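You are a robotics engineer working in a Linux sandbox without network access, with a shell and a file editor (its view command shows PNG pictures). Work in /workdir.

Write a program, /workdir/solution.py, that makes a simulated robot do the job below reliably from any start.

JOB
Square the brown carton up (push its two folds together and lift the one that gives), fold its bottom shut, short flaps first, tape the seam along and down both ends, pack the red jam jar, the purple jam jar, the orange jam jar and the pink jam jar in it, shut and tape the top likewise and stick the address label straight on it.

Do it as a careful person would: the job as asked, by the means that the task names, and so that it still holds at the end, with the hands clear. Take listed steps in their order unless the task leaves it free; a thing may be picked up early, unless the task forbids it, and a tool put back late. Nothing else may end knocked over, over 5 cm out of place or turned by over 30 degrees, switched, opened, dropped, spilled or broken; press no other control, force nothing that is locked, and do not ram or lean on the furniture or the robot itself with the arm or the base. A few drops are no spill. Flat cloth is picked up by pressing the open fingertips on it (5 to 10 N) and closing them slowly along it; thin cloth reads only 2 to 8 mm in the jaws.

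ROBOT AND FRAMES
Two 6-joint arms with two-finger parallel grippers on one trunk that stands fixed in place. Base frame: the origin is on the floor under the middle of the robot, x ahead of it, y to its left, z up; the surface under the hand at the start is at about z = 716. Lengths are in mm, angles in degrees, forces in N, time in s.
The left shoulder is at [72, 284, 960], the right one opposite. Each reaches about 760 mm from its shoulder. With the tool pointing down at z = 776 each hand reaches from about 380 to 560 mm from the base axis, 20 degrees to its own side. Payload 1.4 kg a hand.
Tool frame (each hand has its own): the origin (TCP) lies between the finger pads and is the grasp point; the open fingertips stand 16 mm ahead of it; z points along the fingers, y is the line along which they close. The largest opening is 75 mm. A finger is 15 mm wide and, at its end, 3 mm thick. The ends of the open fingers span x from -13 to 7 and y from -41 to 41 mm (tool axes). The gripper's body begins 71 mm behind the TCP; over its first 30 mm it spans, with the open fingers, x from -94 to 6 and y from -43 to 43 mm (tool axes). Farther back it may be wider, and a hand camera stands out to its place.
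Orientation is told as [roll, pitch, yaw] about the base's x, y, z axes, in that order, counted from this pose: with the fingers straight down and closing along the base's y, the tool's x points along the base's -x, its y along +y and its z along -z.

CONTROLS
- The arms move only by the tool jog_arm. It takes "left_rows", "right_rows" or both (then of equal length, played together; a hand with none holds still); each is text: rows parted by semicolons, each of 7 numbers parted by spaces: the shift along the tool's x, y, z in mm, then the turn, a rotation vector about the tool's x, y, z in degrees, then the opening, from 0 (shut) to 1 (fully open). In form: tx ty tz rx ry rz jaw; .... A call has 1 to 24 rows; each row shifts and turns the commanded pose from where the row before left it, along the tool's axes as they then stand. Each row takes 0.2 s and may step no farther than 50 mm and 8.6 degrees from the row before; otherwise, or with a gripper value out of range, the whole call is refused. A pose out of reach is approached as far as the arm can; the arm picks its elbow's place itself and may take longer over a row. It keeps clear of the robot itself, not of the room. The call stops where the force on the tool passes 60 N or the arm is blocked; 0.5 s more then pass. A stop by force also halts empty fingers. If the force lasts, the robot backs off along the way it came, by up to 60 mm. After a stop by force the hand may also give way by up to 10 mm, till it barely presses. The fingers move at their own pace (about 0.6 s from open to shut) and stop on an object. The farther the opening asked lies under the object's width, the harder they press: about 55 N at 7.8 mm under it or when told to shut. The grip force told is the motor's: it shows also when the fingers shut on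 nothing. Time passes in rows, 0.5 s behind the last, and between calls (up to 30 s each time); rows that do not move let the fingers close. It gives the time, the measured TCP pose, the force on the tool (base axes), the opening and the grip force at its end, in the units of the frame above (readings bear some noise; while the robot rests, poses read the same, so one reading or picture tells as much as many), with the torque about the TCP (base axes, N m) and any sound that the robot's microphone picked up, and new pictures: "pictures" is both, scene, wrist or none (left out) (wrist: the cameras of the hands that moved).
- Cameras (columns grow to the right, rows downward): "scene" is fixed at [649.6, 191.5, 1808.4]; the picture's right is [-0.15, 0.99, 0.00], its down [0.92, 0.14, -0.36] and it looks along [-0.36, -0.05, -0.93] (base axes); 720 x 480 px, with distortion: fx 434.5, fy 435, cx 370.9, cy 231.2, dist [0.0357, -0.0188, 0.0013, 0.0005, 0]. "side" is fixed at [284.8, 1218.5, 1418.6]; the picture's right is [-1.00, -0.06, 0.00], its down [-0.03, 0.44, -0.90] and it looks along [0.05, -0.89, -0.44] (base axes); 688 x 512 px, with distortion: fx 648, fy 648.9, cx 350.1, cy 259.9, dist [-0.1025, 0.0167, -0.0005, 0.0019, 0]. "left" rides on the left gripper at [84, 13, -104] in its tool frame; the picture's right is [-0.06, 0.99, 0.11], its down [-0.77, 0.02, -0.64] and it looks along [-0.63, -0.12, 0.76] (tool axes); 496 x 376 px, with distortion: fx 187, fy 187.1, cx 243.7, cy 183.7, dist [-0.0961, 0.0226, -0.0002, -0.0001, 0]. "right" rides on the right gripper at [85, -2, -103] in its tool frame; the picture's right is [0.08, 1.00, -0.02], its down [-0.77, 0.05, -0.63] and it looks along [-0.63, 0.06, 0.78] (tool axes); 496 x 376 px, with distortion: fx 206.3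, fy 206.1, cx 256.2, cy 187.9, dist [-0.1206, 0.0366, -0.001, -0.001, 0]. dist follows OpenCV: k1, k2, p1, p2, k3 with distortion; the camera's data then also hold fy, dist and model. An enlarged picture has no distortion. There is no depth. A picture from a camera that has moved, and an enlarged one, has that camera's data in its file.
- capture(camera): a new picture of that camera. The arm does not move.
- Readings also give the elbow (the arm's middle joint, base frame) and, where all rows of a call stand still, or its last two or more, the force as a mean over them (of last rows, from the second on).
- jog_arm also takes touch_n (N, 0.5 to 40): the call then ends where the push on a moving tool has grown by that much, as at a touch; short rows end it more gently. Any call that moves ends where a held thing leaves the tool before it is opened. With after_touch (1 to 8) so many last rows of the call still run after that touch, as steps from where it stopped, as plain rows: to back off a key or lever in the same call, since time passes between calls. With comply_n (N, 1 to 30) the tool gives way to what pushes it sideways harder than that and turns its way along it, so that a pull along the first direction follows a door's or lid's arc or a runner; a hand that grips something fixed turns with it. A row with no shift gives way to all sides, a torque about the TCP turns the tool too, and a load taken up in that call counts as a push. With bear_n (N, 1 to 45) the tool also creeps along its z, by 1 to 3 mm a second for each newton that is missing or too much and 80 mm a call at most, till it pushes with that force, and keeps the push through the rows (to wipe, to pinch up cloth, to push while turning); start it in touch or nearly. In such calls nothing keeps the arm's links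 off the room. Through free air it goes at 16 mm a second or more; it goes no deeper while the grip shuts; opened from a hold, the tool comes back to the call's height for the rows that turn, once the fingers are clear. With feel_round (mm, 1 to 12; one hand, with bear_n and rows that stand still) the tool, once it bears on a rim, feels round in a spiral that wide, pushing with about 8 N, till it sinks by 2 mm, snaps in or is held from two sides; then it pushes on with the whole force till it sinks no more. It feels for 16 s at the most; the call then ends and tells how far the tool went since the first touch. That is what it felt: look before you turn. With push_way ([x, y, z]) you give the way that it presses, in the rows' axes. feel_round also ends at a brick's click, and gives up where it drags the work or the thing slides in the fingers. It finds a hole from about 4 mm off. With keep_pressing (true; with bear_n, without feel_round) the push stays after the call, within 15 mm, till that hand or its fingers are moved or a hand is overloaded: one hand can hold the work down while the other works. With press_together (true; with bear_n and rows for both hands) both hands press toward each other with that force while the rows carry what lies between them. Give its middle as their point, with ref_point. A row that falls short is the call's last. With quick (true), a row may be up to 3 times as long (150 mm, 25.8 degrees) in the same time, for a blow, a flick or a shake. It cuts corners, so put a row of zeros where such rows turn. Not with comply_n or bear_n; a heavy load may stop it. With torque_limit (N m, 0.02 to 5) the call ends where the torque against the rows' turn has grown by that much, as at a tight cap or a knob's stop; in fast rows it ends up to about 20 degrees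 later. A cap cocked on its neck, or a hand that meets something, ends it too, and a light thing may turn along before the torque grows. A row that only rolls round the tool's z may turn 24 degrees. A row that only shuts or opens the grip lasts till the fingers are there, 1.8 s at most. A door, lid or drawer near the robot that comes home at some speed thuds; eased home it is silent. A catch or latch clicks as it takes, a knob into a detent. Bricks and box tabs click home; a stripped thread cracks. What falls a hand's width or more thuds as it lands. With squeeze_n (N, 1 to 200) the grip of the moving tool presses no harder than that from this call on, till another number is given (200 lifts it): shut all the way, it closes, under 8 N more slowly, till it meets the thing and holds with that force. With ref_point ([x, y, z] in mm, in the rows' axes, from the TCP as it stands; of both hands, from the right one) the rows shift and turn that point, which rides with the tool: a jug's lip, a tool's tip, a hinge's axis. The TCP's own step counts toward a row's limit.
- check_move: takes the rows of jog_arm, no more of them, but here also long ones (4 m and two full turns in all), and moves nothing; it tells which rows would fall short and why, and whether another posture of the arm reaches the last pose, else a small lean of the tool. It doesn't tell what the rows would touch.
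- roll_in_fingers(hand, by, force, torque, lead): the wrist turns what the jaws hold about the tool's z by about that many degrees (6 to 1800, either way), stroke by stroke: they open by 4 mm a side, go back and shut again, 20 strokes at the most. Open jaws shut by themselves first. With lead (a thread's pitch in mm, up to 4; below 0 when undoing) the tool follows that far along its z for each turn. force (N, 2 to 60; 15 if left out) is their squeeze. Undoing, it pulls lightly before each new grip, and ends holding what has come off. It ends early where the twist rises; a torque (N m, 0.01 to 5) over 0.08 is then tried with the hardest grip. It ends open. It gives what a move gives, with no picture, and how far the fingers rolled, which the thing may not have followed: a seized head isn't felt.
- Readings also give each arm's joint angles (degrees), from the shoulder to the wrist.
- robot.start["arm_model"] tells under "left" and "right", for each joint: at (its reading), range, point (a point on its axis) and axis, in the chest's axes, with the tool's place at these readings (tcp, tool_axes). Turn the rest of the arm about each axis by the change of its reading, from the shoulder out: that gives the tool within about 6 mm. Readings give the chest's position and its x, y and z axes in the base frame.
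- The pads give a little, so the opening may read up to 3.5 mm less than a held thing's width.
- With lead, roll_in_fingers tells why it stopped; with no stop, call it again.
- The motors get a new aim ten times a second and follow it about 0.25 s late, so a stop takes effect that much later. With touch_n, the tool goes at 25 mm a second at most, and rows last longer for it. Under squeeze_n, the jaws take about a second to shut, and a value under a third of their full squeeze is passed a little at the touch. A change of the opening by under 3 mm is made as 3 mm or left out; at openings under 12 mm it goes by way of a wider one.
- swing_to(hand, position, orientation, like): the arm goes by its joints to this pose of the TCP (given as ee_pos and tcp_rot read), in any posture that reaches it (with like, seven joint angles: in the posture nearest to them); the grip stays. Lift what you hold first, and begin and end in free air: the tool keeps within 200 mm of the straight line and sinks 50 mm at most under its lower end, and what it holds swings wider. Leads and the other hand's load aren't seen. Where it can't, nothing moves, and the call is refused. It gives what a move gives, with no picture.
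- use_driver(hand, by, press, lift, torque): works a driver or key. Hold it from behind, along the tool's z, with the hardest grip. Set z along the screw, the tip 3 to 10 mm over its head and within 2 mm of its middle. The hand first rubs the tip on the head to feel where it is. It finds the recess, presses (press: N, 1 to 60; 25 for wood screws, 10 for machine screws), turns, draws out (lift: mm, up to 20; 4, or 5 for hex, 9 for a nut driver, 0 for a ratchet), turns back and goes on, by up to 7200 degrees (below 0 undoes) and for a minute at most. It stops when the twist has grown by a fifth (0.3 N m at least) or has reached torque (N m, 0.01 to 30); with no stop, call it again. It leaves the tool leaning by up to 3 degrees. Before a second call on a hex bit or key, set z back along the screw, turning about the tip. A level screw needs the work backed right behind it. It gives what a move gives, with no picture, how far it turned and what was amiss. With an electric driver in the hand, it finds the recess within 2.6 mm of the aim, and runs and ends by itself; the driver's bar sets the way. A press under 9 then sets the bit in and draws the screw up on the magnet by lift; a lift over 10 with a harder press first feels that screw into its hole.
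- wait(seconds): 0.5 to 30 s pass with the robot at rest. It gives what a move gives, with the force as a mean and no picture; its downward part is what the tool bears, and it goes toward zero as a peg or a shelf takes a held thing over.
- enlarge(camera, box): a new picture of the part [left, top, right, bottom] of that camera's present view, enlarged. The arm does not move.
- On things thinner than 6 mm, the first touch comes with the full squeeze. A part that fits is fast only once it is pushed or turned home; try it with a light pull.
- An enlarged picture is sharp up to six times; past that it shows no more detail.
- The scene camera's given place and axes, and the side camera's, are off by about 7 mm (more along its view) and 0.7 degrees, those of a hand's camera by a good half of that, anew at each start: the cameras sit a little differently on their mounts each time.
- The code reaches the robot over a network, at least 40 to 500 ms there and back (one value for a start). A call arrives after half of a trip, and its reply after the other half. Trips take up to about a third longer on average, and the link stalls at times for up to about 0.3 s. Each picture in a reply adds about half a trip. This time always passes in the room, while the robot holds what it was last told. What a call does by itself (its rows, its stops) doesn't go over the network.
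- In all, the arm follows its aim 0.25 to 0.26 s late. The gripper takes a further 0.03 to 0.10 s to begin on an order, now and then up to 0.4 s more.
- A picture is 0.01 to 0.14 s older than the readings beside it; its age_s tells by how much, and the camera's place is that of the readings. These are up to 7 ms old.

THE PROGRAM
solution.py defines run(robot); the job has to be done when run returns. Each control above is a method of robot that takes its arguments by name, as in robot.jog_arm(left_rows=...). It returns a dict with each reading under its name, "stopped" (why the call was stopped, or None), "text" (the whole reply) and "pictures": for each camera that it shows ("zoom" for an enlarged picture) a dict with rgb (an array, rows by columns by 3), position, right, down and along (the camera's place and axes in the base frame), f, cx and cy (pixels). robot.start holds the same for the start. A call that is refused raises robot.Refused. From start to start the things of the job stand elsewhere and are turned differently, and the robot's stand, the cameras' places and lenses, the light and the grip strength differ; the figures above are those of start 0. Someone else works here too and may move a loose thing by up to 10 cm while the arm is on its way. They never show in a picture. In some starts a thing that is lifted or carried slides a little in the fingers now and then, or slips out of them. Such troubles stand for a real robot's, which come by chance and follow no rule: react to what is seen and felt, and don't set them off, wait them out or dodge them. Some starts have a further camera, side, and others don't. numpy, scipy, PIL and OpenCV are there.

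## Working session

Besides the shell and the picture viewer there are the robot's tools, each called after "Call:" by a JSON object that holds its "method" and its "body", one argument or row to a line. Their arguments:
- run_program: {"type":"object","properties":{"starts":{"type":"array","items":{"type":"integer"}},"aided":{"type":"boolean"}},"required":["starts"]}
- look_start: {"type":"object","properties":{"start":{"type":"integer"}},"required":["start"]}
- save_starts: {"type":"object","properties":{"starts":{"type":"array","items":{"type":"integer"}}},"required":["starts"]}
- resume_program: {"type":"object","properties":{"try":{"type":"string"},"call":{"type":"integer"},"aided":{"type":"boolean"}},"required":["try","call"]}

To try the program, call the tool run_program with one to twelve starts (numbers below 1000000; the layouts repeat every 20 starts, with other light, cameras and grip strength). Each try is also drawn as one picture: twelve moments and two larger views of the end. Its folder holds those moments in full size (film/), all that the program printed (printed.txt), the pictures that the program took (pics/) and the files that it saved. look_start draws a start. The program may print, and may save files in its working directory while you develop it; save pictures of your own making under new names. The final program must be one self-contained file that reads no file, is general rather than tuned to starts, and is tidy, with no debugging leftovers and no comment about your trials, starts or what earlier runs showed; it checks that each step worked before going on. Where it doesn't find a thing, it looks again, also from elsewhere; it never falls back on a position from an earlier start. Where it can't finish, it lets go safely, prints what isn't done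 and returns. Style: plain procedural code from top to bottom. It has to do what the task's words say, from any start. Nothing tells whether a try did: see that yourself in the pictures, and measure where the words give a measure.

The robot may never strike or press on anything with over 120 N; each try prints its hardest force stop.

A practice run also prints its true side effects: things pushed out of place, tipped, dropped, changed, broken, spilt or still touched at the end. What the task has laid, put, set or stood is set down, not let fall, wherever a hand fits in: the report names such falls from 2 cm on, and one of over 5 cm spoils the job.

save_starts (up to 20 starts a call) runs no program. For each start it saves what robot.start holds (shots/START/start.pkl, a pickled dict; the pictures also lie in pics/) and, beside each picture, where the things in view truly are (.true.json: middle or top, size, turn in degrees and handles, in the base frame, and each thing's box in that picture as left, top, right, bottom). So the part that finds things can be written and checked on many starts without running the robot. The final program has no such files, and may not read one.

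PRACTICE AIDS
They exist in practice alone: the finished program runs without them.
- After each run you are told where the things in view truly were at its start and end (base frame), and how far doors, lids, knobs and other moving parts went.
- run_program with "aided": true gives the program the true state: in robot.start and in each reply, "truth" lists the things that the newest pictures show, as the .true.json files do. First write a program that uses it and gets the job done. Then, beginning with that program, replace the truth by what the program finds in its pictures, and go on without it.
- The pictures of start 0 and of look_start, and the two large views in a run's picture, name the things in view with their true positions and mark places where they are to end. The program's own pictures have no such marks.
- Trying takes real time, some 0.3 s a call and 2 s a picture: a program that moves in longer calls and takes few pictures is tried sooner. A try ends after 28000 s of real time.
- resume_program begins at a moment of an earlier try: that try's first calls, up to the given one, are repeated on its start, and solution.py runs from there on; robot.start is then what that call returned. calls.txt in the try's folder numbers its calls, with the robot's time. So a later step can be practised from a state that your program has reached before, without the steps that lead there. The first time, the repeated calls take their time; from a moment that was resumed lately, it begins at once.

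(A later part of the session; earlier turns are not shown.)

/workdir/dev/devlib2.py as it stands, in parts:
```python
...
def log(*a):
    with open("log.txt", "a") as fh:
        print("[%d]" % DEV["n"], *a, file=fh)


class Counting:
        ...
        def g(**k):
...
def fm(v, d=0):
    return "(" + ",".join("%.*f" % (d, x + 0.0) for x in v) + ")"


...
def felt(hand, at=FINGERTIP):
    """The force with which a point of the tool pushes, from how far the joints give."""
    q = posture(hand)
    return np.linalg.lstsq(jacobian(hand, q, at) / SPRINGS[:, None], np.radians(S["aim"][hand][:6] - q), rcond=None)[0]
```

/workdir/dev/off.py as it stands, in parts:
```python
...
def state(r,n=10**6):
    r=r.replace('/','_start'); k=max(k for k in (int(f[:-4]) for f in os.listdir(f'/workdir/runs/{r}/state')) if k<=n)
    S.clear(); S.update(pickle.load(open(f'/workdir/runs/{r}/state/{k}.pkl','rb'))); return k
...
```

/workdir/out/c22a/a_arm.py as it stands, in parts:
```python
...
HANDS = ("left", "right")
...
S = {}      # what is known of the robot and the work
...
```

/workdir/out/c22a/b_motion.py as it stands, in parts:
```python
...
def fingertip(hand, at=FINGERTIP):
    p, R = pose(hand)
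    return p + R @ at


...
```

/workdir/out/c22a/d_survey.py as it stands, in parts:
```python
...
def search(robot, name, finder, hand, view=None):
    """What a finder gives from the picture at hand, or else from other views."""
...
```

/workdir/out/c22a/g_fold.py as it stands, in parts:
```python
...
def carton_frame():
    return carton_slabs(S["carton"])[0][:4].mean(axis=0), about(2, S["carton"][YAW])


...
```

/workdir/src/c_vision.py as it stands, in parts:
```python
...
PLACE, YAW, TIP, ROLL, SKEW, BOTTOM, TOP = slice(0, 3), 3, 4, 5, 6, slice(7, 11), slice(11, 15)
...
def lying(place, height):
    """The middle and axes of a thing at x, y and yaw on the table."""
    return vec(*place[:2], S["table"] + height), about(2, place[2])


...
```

View /workdir/out/a.png

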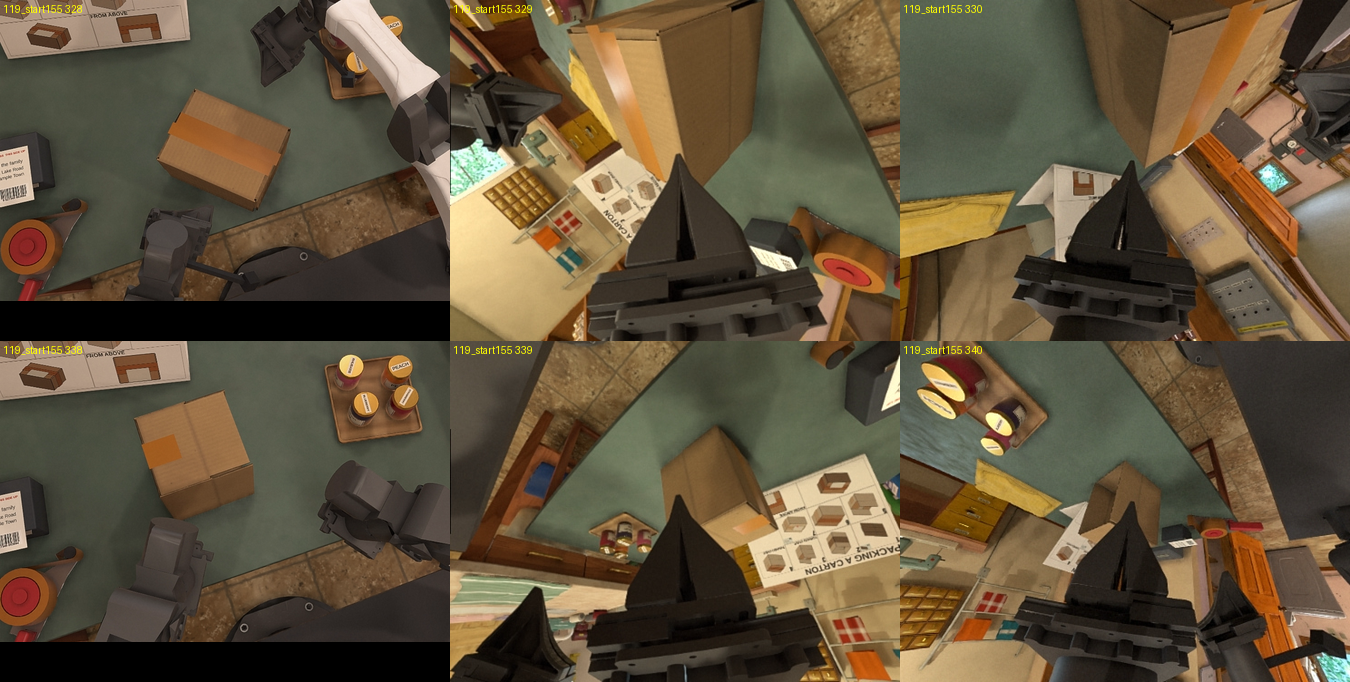

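```bash
cd /workdir; sed -n '/===== 4 /,/===== 5 /p' runs/119_start155/log.txt | grep -E "see |TROUBLE|>>|@ (press|half|wall|cut)" | cut -c1-140 | tail -32; python3 - <<'E'
import glob,re,numpy as np,collections
o=[];C=collections.Counter();n=0
for f in sorted(glob.glob('/workdir/runs/*/log.txt')):
    r=f.split('/')[-2]
    if int(r[:3])<90: continue
    t=open(f).read()
    if '===== 0' not in t or '===== 2' not in t: continue
    n+=1
    for k in set((m[1],re.sub(r'[\d.]+','',x)[:60]) for m in re.finditer(r'===== \d+ (\w+ \w+).*?(?======|\Z)',t,re.S) for x in re.findall(r'TROUBLE (.*?) \w+:\d',m[0])[:1]): C[k]+=1
    m=re.search(r'===== 5 .*?see \d \((-?\d+),(-?\d+),\d+\) y(-?\d+)',t,re.S); s=re.search(r'spot \((.*?)\)',t)
    if m: d=np.array(m.groups(),float)-eval(s[1]); o.append((round(np.hypot(*d[:2])),r,d.tolist()))
o.sort(); print(n,len(o),[x[0] for x in o][::5],o[-8:])
for k,v in C.most_common(): print(v,*k)
E
```

```text
[206] see 3 (412,95,837) y25 t90 r0 sk89 (0,0,0,0)(-30,1,-0,-1) (0.81) sd0.6 
[210] see 3 (411,95,837) y25 t90 r0 sk87 (0,0,0,0)(-30,2,-1,-1) (0.61,0.61) sd0.9 
[222] see 3 (401,91,837) y36 t90 r0 sk90 (0,0,0,0)(-29,-0,-1,-1) (0.94) sd0.5 
[226] see 3 (401,91,837) y35 t90 r0 sk89 (0,0,0,0)(-30,-3,-1,-1) (0.82) sd0.5 
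[242] see 1 (387,83,837) y39 t90 r0 sk88 (0,0,0,0)(-30,90,-0,91) (0.98) sd1.4 
[244] see 1 (386,83,837) y40 t90 r0 sk88 (0,0,0,0)(-30,90,-0,91) (1.00) sd1.6 
[247] see 2 (386,82,837) y39 t90 r0 sk89 (0,0,0,0)(-30,90,0,91) (0.90) sd0.7 
[255] see 1 (384,84,837) y39 t90 r0 sk88 (0,0,0,0)(-30,90,19,91) (0.99) sd0.9 
[265] see 2 (380,90,837) y40 t90 r0 sk89 (0,0,0,0)(-29,90,88,91) (0.93) sd0.7 
[275] see 1 (374,95,837) y40 t90 r0 sk88 (0,0,0,0)(90,90,90,90) (0.98) sd1.4 
[282] see 1 (377,91,837) y40 t90 r0 sk92 (0,0,0,0)(90,90,90,90) (0.99) sd1.1 
[296]    >> heard: rip
[296] @ press roller (-116,3,6) F (4,-1,-1) R (27,14,53) g21.9 ['rip']
[297]    >> heard: rip
[298]    >> heard: rip, rip
[299]    >> heard: rip
[299] @ half roller (-43,0,62) F (1,0,-6) R (32,13,52) g21.9 ['rip', 'rip', 'rip']
[302]    >> heard: rip, rip, rip, rip
[303]    >> heard: rip
[305]    >> heard: rip
[305] @ wall roller (115,2,37) F (-4,-1,0) R (-4,-47,55) g21.9 ['rip']
[306]    >> heard: rip
[307]    >> heard: rip
[310]    >> heard: snap
[310] @ cut roller (109,4,6) F (-4,-0,0) R (-8,-46,55) g21.9 ['rip', 'snap']
[326] see 3 (377,87,837) y47 t90 r0 sk93 (0,0,0,0)(90,90,90,90) (0.94,0.84) sd0.6 
107 97 [73, 77, 77, 79, 80, 81, 81, 82, 83, 83, 84, 85, 86, 86, 87, 88, 88, 90, 93, 98] [(92, '098_start92', [-58.0, 72.0, 10.0]), (93, '100_start119', [-59.0, 72.0, 2.0]), (93, '119_start155', [-74.0, 57.0, 10.0]), (97, '090_start54', [-59.0, 77.0, 2.0]), (97, '090_start57', [-24.0, 94.0, 1.0]), (97, '099_start109', [-59.0, 77.0, 6.0]), (98, '090_start60', [-48.0, 85.0, 6.0]), (98, '093_start65', [-53.0, 82.0, 5.0])]
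11 shut and the flap does not fold
8 pack the stopped in row  (right hand): the held thing left the tool; 
4 shut and row  (row : the arm would meet the other arm; short by  mm a
3 shut and the long flap has slipped from the finger
3 stick the stopped in row  (left hand): the force on the tool passed it
3 shut and the hand is held back
3 square the the carton does not slide
2 stick the the thing does not stay in its place
2 shut and the fingers do not come down on both short flaps
2 shut and the tape did not run from end to end
2 shut and the flaps are not shut
2 put the stopped in row  (left hand): the held thing left the tool; t
2 turn the the carton has not turned over
1 shut and the thing does not stay in its place
1 shut and row  (row : the arm would meet the robot's body; short by  m
1 stick the the label is not straight on the carton
1 stick the no free way for the arm
1 pack the no free way for the arm <lambda>:
1 pack the row  (row : the arm would meet the robot's body; short by  m
1 square the the carton was not found
1 stand the the flap was missed
1 shut and the tape gun was not found
1 pack the the hand is held back <lambda>:
1 shut and stopped in row  (left hand): the held thing left the tool; t
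```

```bash
cd /workdir && cat dev/rs; cat > /tmp/t.py <<'E'
exec(open('/workdir/dev/off.py').read())
for f in sorted(glob.glob('/workdir/runs/*/log.txt')):
    r=f.split('/')[-2]
    if int(r[:3])<92: continue
    t=open(f).read(); m=re.search(r'===== 5 .*?\[(\d+)\] see \d \((-?\d+),(-?\d+),\d+\) y(-?\d+)',t,re.S)
    if not m: continue
    n=int(m[1]); state(r,n); o,A=carton_frame(); sp=S['spot']; out=[r[:3]+'/'+r[9:],'y%d/%d'%(S['carton'][YAW],sp[2])]; g=lying(sp,0)
    for k in range(n+1,n+12):
        if state(r,k)!=k: continue
        z=fingertip('left')[2]-S['table']
        if len(out)==2 and z<90: out+=['c'+fm([((fingertip(h)-o)@A)[i] for i in (0,2) for h in HANDS])+fm([(felt(h)@A)[1] for h in HANDS],1)]
        elif len(out)==3: d=(fingertip('left')-fingertip('right'))@g[1]; out+=['d'+fm(d)+fm([(felt(h)@g[1])[1] for h in HANDS],1)]; break
    if abs(S['carton'][YAW]-sp[2])>6 or S['carton'][YAW]>43 or abs(d[0])>22 or abs(d[2])>12: print(*out)
E
python3 /tmp/t.py
```

```text
#!/bin/bash
# usage: rs "RUN/START@CALL ..." "statements"
cd /workdir
python3 - "$@" <<'P'
import sys
ms,st=sys.argv[1:3]
M=[]
for m in ms.split():
    r,c=m.replace("/","_start").split("@")
    clock=[float(l.split()[1]) for l in open(f"runs/{r}/calls.txt") if l.split()[0]==c][0]
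    M.append((clock,r,int(c)))
body="\n".join("        "+l for l in st.split("\n"))
open('/tmp/drv.py','w').write(f'''

def run(robot):
    robot = begin(robot, min({M!r}, key=lambda m: abs(m[0] - robot.start["clock"]))[1:])
    try:
{body}
    except Trouble as t:
        log("TROUBLE", t, where(t))
    print("calls", DEV["n"], "real", round(time.time() - DEV["t0"]))
''')
print(M)
P
./mk dev/d2.py /tmp/drv.py
092/61 y28/28 c(-25,-26,-60,-61)(-5.7,4.9) d(8,125,18)(-2.7,0.3)
092/70 y39/36 c(-25,-26,-57,-61)(-8.2,4.8) d(8,126,16)(-3.5,0.5)
092/73 y44/40 c(-26,-26,-45,-39)(0.3,0.6) d(-11,156,2)(-4.7,4.8)
092/77 y36/28 c(-25,-27,-59,-62)(-8.4,4.8) d(-2,158,-0)(-3.6,4.6)
093/93 y45/40 c(-25,-26,-35,-30)(-0.1,0.4) d(-15,155,3)(-3.9,4.6)
098/54 y31/32 c(-24,-26,-58,-60)(-6.5,5.1) d(8,126,15)(-1.8,0.9)
098/83 y34/36 c(-25,-25,-59,-60)(-6.4,5.0) d(5,123,20)(-3.2,0.9)
098/91 y43/40 c(-26,-25,-58,-60)(-8.9,4.8) d(-4,157,2)(-5.0,4.1)
098/92 y37/28 c(-24,-28,-58,-63)(-8.3,4.6) d(5,117,17)(-0.1,-0.3)
099/101 y34/28 c(-24,-26,-60,-60)(-5.6,4.9) d(8,123,13)(-0.8,0.3)
099/105 y32/32 c(-23,-26,-59,-60)(-5.2,4.7) d(8,128,16)(-1.3,1.1)
099/108 y39/32 c(-25,-25,-57,-60)(-6.1,4.8) d(0,155,2)(-4.2,4.0)
099/109 y34/28 c(-25,-27,-59,-60)(-5.3,5.3) d(-1,157,2)(-4.7,4.4)
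099/111 y42/36 c(-24,-25,-58,-62)(-5.6,5.0) d(4,156,-1)(-2.2,4.7)
100/114 y32/32 c(-24,-25,-59,-60)(-6.0,5.0) d(7,123,13)(-1.0,0.6)
100/115 y38/32 c(-26,-25,-57,-61)(-5.4,4.6) d(-4,157,2)(-4.2,4.3)
100/116 y34/32 c(-25,-28,-58,-62)(-6.2,4.7) d(7,122,16)(-1.4,0.9)
100/131 y43/40 c(-24,-27,-58,-61)(-7.8,4.8) d(1,156,-2)(-2.1,4.2)
110/124 y38/32 c(-24,-26,-57,-61)(-7.0,4.8) d(-1,155,-2)(-1.9,3.9)
110/128 y39/32 c(-26,-26,-57,-62)(-5.7,4.7) d(-1,155,-2)(-2.8,3.9)
110/133 y46/40 c(-26,-25,-58,-64)(-5.2,4.7) d(-4,157,2)(-1.2,4.3)
119/147 y30/28 c(-24,-25,-58,-61)(-5.8,4.7) d(8,129,17)(-4.8,0.9)
119/155 y46/36 c(-26,-26,-57,-59)(-4.9,4.4) d(8,115,21)(1.1,0.1)
119/157 y35/28 c(-23,-26,-58,-62)(-7.2,5.0) d(-1,157,2)(-4.0,4.0)
119/171 y46/40 c(-26,-25,-57,-62)(-6.8,5.2) d(-1,158,-1)(-2.9,4.6)
```

```bash
cd /workdir && ls && wc -l src/*.py && cat src/h_tape.py
```

```text
__pycache__
dev
fin
mk
out
pics
runs
shots
solution.py
src
start0
v
   202 src/a_arm.py
   325 src/b_motion.py
   475 src/c_vision.py
   171 src/d_survey.py
   144 src/e_plan.py
   173 src/f_square.py
   400 src/g_fold.py
   286 src/h_tape.py
   186 src/i_pack.py
   124 src/j_label.py
   122 src/k_job.py
  2608 total


# ---------------------------------------------------------------- the tape gun

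GUN_BULK = np.vstack([GUN_BALLS + (0, 0, GUN_HEIGHT, 0), [(*point, 0) for point in (HUB, ROLLER, vec(-10, -15, 0))]])


def gun_grasp(for_taping, jaw):
    """The left hand on the gun's handle. For taping it has to sit the other way round, for which the gun must lie across the arm's way."""
    point, R = (vec(-44, -17, -3), lean(X, 8, X)) if for_taping else (vec(-44, -17, 5), lean(X, 3, -X))
    return [hold("left", point, R, jaw, at=0 * X)]


def gun_in_hand(grasp):
    """The gun's frame in the tool's axes, as a grasp should leave it."""
    _, point, R, *_ = grasp[0]
    return -point @ R, R.T


def see_gun(robot):
    S["gun"] = search(robot, "tape gun", find_gun, "left")
    S["things"]["gun"] = gun_boxes(S["gun"])
    return gun_frame(S["gun"])


def gun_lies_at(robot, place):
    see_gun(robot)
    log("gun off", fm(S["gun"] - place))  #DEV
    return norm((S["gun"] - place)[:2]) < 45 and abs(wrap(S["gun"][2] - place[2])) < 20


def slide_gun(robot, by):
    """Slides the gun under a fingertip on its hub, for places where the robot's beam is in the way of a grasp."""
    def finger(along=0.0, down=0.0, onward=0.0):
        middle, A = gun_frame(S["gun"])
        point = middle + A @ HUB + 26 * UP + by * along - 12 * unit(by)
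        return [hold("left", point, outward("left", point), 0.0, unit(by) * onward - UP * down)]

    reach(robot, ROOM, shifted(finger(), 70 * UP))
    see_gun(robot)
    reach(robot, ROOM, shifted(finger(), 70 * UP))
    work(robot, ROOM, shifted(finger(), 30 * UP), finger(), finger(0, 20), finger(0, 20, 12), finger(1, 20, 12), finger(1, 15), finger(1),
         shifted(finger(1), 70 * UP), step=9)
    peek_gun(robot, "slid")  #DEV
    see_gun(robot)


def short_of_room(place):
    """How much farther out than at a place the gun has to lie for the hand to get round its handle."""
    return next((out for out in range(0, 100, 5) if ease(moved(gun_frame(place + out * X), gun_grasp(False, 1.0)), S["things"]) > 8), 0)


def grip_gun(robot, frame, grasp):
    """Shuts the fingers on the handle; a little higher up, if they catch the wide plate under it."""
    grip(robot, 0.0)
    for rise in (5, 10):
        if opening("left") > 45:
            log("plate", opening("left"))  #DEV
            grip(robot, 1.0)
            work(robot, ROOM, shifted(with_jaw(moved(frame, grasp), 1.0), rise * UP))
            grip(robot, 0.0)
    if not 12 < opening("left") < 40:
        raise Trouble("the tape gun was missed")
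    S["in hand"] = origin, A = gun_in_hand(grasp)
    S["things"].pop("gun")
    take_up(frame, grasp, carried(origin, A, GUN_BALLS), 4, origin + A @ vec(16, -15, 0))


def take_gun(robot, for_taping):
    if not for_taping and short_of_room(S["gun"]):
        slide_gun(robot, (short_of_room(S["gun"]) + 15) * X)
    around = gun_grasp(for_taping, 1.0)
    frame = approach(robot, gun_frame(S["gun"]), shifted(around, 75 * UP), see_gun)
    work(robot, frame, shifted(around, 50 * UP), around)
    grip_gun(robot, frame, gun_grasp(for_taping, 0.0))
    work(robot, frame, shifted(gun_grasp(for_taping, 0.0), 40 * UP))
    peek_gun(robot, "taken")  #DEV


def lay_gun(robot, for_taping, place):
    frame = gun_frame(place)
    reach(robot, frame, shifted(gun_grasp(for_taping, 0.0), 40 * UP), step=22)
    work(robot, frame, gun_grasp(for_taping, 0.0), step=8)
    let_loose("left")
    work(robot, frame, gun_grasp(for_taping, 0.0))
    grip(robot, 0.8)
    work(robot, frame, shifted(gun_grasp(for_taping, 0.8), 75 * UP))
    S["gun"], S["things"]["gun"] = place, gun_boxes(place)
    peek_gun(robot, "laid")  #DEV


def find_fallen_gun(robot, view):
    """The gun's place and how it is rolled, from pictures taken round what looks like its handle; or None."""
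    seen = from_above(view, red, 35) * (S["on table"] > -100) * (norm(table_grid(MAP_X, MAP_Y) - BASE["left"]) < 700)
    score, handle = best_match(seen, lambda x, y: 3 * oblong(x, y, 120, 24) - oblong(x, y, 120, 56), np.arange(0, 180, 5), 72)
    log("handle", fm(handle), "%.2f" % score)  #DEV
    if score < 0.34:
        return None
    (middle, A), found = lying(handle, 40), []
    S["things"]["gun"] = [(middle, A, vec(240, 70, 70))]
    views = [look(robot, "scene", middle, 260), *close_views(robot, "left", middle + grid(range(-200, 201, 50), (-40, 40), [10]) @ A.T, (0.5, 1), 6)]
    for rolled, turned in itertools.product(GUN_RESTS, (0, 180)):
        places = handle + grid(range(-20, 21, 5), range(-20, 21, 5), turned + np.arange(-9, 10, 3))
        places -= gun_frame(places, rolled)[1] @ HANDLE * (1, 1, 0)
        likeness = gun_likeness(views, *gun_frame(places, rolled)) * (on_map(S["on table"], places) > 0)
        found.append((likeness.max(), rolled, *places[np.argsort(likeness)[-4:]].mean(axis=0)))
    log("fallen gun", *map(fm, sorted(found)[::-1][:2]))  #DEV
    likeness, rolled, *place = max(found)
    return (vec(*place), rolled) if likeness > 40 else None


def roll_gun(robot, place, rolled, by):
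    """Takes the gun from above by its handle, and rolls it through most of a quarter turn on a free spot.
    It settles between the open fingers while they turn back up round the handle."""
    def grasp(side, slant, sway):
        R = about(0, sway - rolled) @ lean(X, slant, side * X)
        return [hold("left", HANDLE + (12 + 9 * side) * X - 2 * R[:, 2], R, at=0 * X)]

    def from_the_top(frame, holds, jaw=0.85):
        return [shifted(with_jaw(moved(frame, holds), jaw), rise * UP) for rise in (110, 55, 0)]

    frame = middle, A = gun_frame(place, rolled)
    S["things"]["gun"] = gun_boxes(place, rolled)[1:] + [(middle - 27 * A[:, 2], A, vec(40, 29, 1))]
    options = sorted(grid((1, -1), (0, 15, -15, 30), (0, 12, -12, 24, -24)), key=lambda option: np.abs(option - X) @ (10, 0.3, 1))
    *option, sway = easiest(options, lambda option: from_the_top(frame, grasp(*option)), 10, ())
    high, low, around = from_the_top(frame, grasp(*option, sway))
    log("roll", sway, fm(option), round(ease(high + low + around, ())))  #DEV
    reach(robot, ROOM, high)
    home_in(robot, ROOM, low)
    work(robot, ROOM, around, step=8)
    grip_gun(robot, frame, grasp(*option, sway))
    work(robot, ROOM, with_jaw(high, 0.0))
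    peek_gun(robot, "raised")  #DEV
    tilt = by * (0.88 if rolled + by else 0.72)
    A = about(1, -5) @ about(0, rolled + tilt)
    spheres = carried(0 * X, A, GUN_BALLS)
    tilted = vec(0, by / 9, (spheres[:, 3] - spheres[:, 2]).max() - 8), A
    down = moved(tilted, grasp(*option, 0))
    way_out = from_the_top((tilted[0] * (1, -1, 1) - 20 * X, A), grasp(*option, -tilt), 1.0)[::-1]
    places = grid(np.arange(320, 640, 16), np.arange(-40, 640, 16), np.arange(-50, 51, 10) - by)
    places[:, 2] += atan(*(places - BASE["left"]).T[1::-1])
    bulk = np.vstack([GUN_BULK + (0, 25, 0, 0), GUN_BULK - (0, 25, 0, 0), (*HANDLE, 0)])
    goal = lying(best_place(places, bulk, [down, *way_out], cost=norm((places - S["park"])[:, :2]) / 40, leeway=0)[0], 0)
    log("goal", fm(goal[0]), fm(rotvec(goal[1])))  #DEV
    reach(robot, goal, shifted(down, 60 * UP), step=22)
    work(robot, goal, down, step=8)
    let_loose("left")
    work(robot, goal, down)
    peek_gun(robot, "down")  #DEV
    grip(robot, (opening("left") + 20) / 75)
    work(robot, goal, *way_out)
    peek_gun(robot, "rolled")  #DEV


def right_gun(robot):
    """Rolls a gun that has fallen on its edge or its back over, till it lies as it should."""
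    for _ in range(4):
        if find_gun(robot, overview(robot)) is not None:
            return
        place, rolled = search(robot, "tape gun", find_fallen_gun, "left", S["scene"])
        if not rolled:
            return
        roll_gun(robot, place, rolled, -90 * np.sign(rolled))


def roller_hold(x, z, slant, push=0 * X, y=0.0):
    """The gun with its roller at a place over the seam, its nose slanting down and back."""
    origin, A = S["in hand"]
    nose, back = -vec(cos(slant), 0, sin(slant)), vec(-sin(slant), 0, cos(slant))
    return [hold("left", vec(x, y, z), np.column_stack([nose, back, np.cross(nose, back)]) @ A.T, 0.0, vec(*push), origin + A @ (ROLLER + vec(0, -2.5, 2)))]


def tape_ran():
    """Whether tape was heard to come off the roll, and not to part, since this was last asked."""
    heard, S["heard"] = S["heard"], []
    return "rip" in heard and "snap" not in heard


def tape_near_half(robot, frame):
    """Rolls the tape up the near wall and on to the middle of the seam.
    Gives the carton's frame as the roller felt it, and whether the tape ran on the wall and on the seam."""
    home_in(robot, frame, roller_hold(-100, 90, 76, y=70) + roller_hold(-135, 75, 74, y=35), step=15)
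    home_in(robot, frame, roller_hold(-135, 45, 76, y=20) + roller_hold(-134, 8, 78))
    frame = home_in(robot, frame, roller_hold(-121, 8, 82) + roller_hold(-115.5, 8, 82, (5, 0, 0)), X)
    peek_gun(robot, "press", frame)  #DEV
    S["heard"].clear()
    home_in(robot, frame, roller_hold(-115.5, 20, 82, (5.5, 0, 1)) + roller_hold(-115.5, 42, 80, (5, 0, 1))
            + roller_hold(-112, 60, 75, (3, 0, 0.5)) + roller_hold(-90, 66, 73), step=6)
    on_wall = (S["heard"][-2:] == ["rip"] * 2) | tape_ran()
    frame = home_in(robot, frame, roller_hold(-87, 62, 74, (0.5, 0, -6)) + roller_hold(-42, 62, 76, (0.5, 0, -6)), UP, step=6)
    peek_gun(robot, "half", frame)  #DEV
    return frame, on_wall, tape_ran()


def tape_far_half(robot, frame):
    """Rolls the tape on to the seam's end and down the far wall, and tips the gun till its blade cuts. Tells whether it did."""
    frame = home_in(robot, frame, roller_hold(30, 62, 65, (0.5, 0, -6)) + roller_hold(55, 62, 50, (0.5, 0, -6)), UP, degrees=3)
    home_in(robot, frame, roller_hold(88, 62, 32, (0, 0, -5)) + roller_hold(108, 62, 30, (0, 0, -2)) + roller_hold(124, 56, 30) + roller_hold(124, 40, 30), degrees=3)
    on_top = tape_ran()
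    frame = home_in(robot, frame, roller_hold(115.5, 39, 32, (-5, 0, -1)), X)
    peek_gun(robot, "wall", frame)  #DEV
    S["heard"] = [sound for sound in S["heard"] if sound != "rip"]
    work(robot, frame, roller_hold(115.5, 24, 32, (-5, 0, -1)), step=8)
    whole = on_top and "snap" not in S["heard"]
    home_in(robot, frame, roller_hold(115.5, 10, 32, (-5, 0, -1)))
    whole, S["heard"] = whole and S["heard"][:1] == ["rip"], S["heard"][-1:]
    for slant in (50, 56, 62, 68):
        if "snap" not in S["heard"]:
            work(robot, frame, roller_hold(115.5, 12, slant, (-5, 0, -1)), step=8, degrees=3)
    peek_gun(robot, "cut", frame)  #DEV
    work(robot, frame, roller_hold(115.5, 12, 50), roller_hold(140, 15, 45), roller_hold(140, 100, 45), step=8)
    return whole and "snap" in S["heard"]


def tape_seam(robot):
    """Lays one strip of tape up the near wall, along the seam and down the far wall. The right hand holds the carton and makes way for it."""
    making_way = [seam_holder(16), seam_holder(0), shifted(seam_holder(0), vec(8, -10, 15)), shifted(side_holder(0), vec(20, 0, 15)), side_holder(0), side_holder(14)]
    for off in (0, 0, 6, -6):
        middle, A = see_standing(robot, (), ("left",))
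        take_gun(robot, True)
        reach(robot, (middle, A), roller_hold(-60, 100, 78, y=170), step=25)
        frame, on_wall, on_seam = tape_near_half(robot, (middle + off * A[:, 1], A))
        if on_seam:
            work(robot, (middle, A), *making_way, step=8)
            S["taped"] = tape_far_half(robot, frame) and on_wall
            work(robot, frame, roller_hold(20, 150, 60, y=170), step=25)
        else:
            work(robot, frame, roller_hold(-42, 62, 76), roller_hold(-42, 100, 90), roller_hold(-60, 100, 78, y=170))
        lay_gun(robot, True, S["park"])
        if S["taped"]:
            return work(robot, frame, side_holder(0), shifted(side_holder(0), vec(0, -50, 70)))
        if on_seam:
            work(robot, see_standing(robot, (), ("left",)), *making_way[::-1], step=8)
    raise Trouble("the tape did not run from end to end")


# ---------------------------------------------------------------- turning the carton over

def turn_over(robot):
    """Lifts the carton by two points under its middle of mass, so that its bottom swings down, and sets it down on that."""
    frame = approach(robot, carton_frame(), wall_clamp(-25, 90, 0, 40), see_standing)
    goal = lying(S["spot"], 0)
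    work(robot, frame, wall_clamp(-25, -60, 0, 30), wall_clamp(-25, -60, 0), wall_clamp(-25, -60, 5), step=10)
    work(robot, goal, wall_clamp(-45, 190, 5, 0, 0.5), step=10)
    robot.wait(seconds=3)
    work(robot, goal, wall_clamp(-45, 165, 5), wall_clamp(-10, 140, 5), wall_clamp(25, 106, 5), step=6)
    work(robot, goal, wall_clamp(25, 110, 0), wall_clamp(25, 115, 0, 35), wall_clamp(25, 230, 0, 45))
    note_carton(resting(lying(S["spot"], ON_BOTTOM)[0], (S["spot"][2], 90, 0), 90, 90, np.zeros(4)))
    watch_carton(robot)
    frame, feeler = see_standing(robot), [hold("right", vec(-35, -20, ON_FLAPS - 18), lean(X, 15, -X))]
    swing(robot, aside("left"))
    reach(robot, frame, shifted(feeler, 60 * UP))
    work(robot, frame, feeler, step=8)
    shut = lag_of(frame, *feeler)[2] < -11
    log("feeler", fm(lag_of(frame, *feeler)))  #DEV
    work(robot, frame, shifted(feeler, 60 * UP))
    if shut:
        note_carton(resting(frame[0] + (ON_FLAPS - ON_BOTTOM) * UP, (S["carton"][YAW], 90, 0), 90, 0, np.full(4, 90)))
        raise Trouble("the carton has not turned over")


# ---------------------------------------------------------------- where to work

def work_spot():
    """Where on the table the standing carton can be folded, taped and turned over."""
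    S["in hand"] = gun_in_hand(gun_grasp(True, 0.0))
    stages = [[far_pinch(0.7)], shifted([near_folder(0, 0)], -30 * X), shifted([left_folder(0, 0)], 30 * Y), shifted(right_bender(0, 0.6), 0, 30),
              right_bender(46, 0.0), [both_holder(5), near_holder(90, 6)], [left_folder(90, 11), right_finger(90, 9, 50)], side_holder(14)]
    stages += [roller_hold(*at) for at in ((-130, 75, 78, 0 * X, 35), (-125, 5, 82), (-20, 62, 76), (128, 62, 30), (128, -3, 32), (115, -3, 54))]
    stages += [roller_hold(*at) + seam_holder(16) for at in ((-113, 48, 79), (-134, 8, 78))]
    stages = [moved((height * UP, np.eye(3)), stage) for height in (ON_FLAPS, ON_BOTTOM) for stage in stages]
    bulk = grid(np.linspace(-104, 104, 5), np.linspace(-79, 79, 4), (0, 60, 170), [10])
    places = grid(np.arange(380, 480, 10), np.arange(-130, 170, 10), np.arange(16, 50, 4))
    return best_place(places, bulk, stages, ("carton",), norm((places - (425, -40, 28)) * (1, 0.4, 3)) / 10)[0]


def gun_park():
    """Where the gun can lie across the left arm's way, clear of the carton as it is squared up and as it stands."""
    stages = [shifted(gun_grasp(for_taping, 0.8), height * UP) for for_taping in (False, True) for height in (GUN_HEIGHT, 100)]
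    places = grid(np.arange(200, 620, 16), np.arange(100, 640, 16), np.r_[-132:-30:8, 40:140:8])
    del S["things"]["gun"]
    middle, A = lying(squaring_place()[0], 60)
    S["things"]["work"] = [(middle + 20 * A[:, 0], A, vec(235, 130, 60)), (*lying(S["spot"] - (0, 0, 6), 100), vec(125, 100, 100))]
    best, _ = best_place(places, GUN_BULK, stages, (), norm(places - S["gun"]) / 40, -10)
    S["things"].update(work=[], gun=gun_boxes(S["gun"]))
    return best
```

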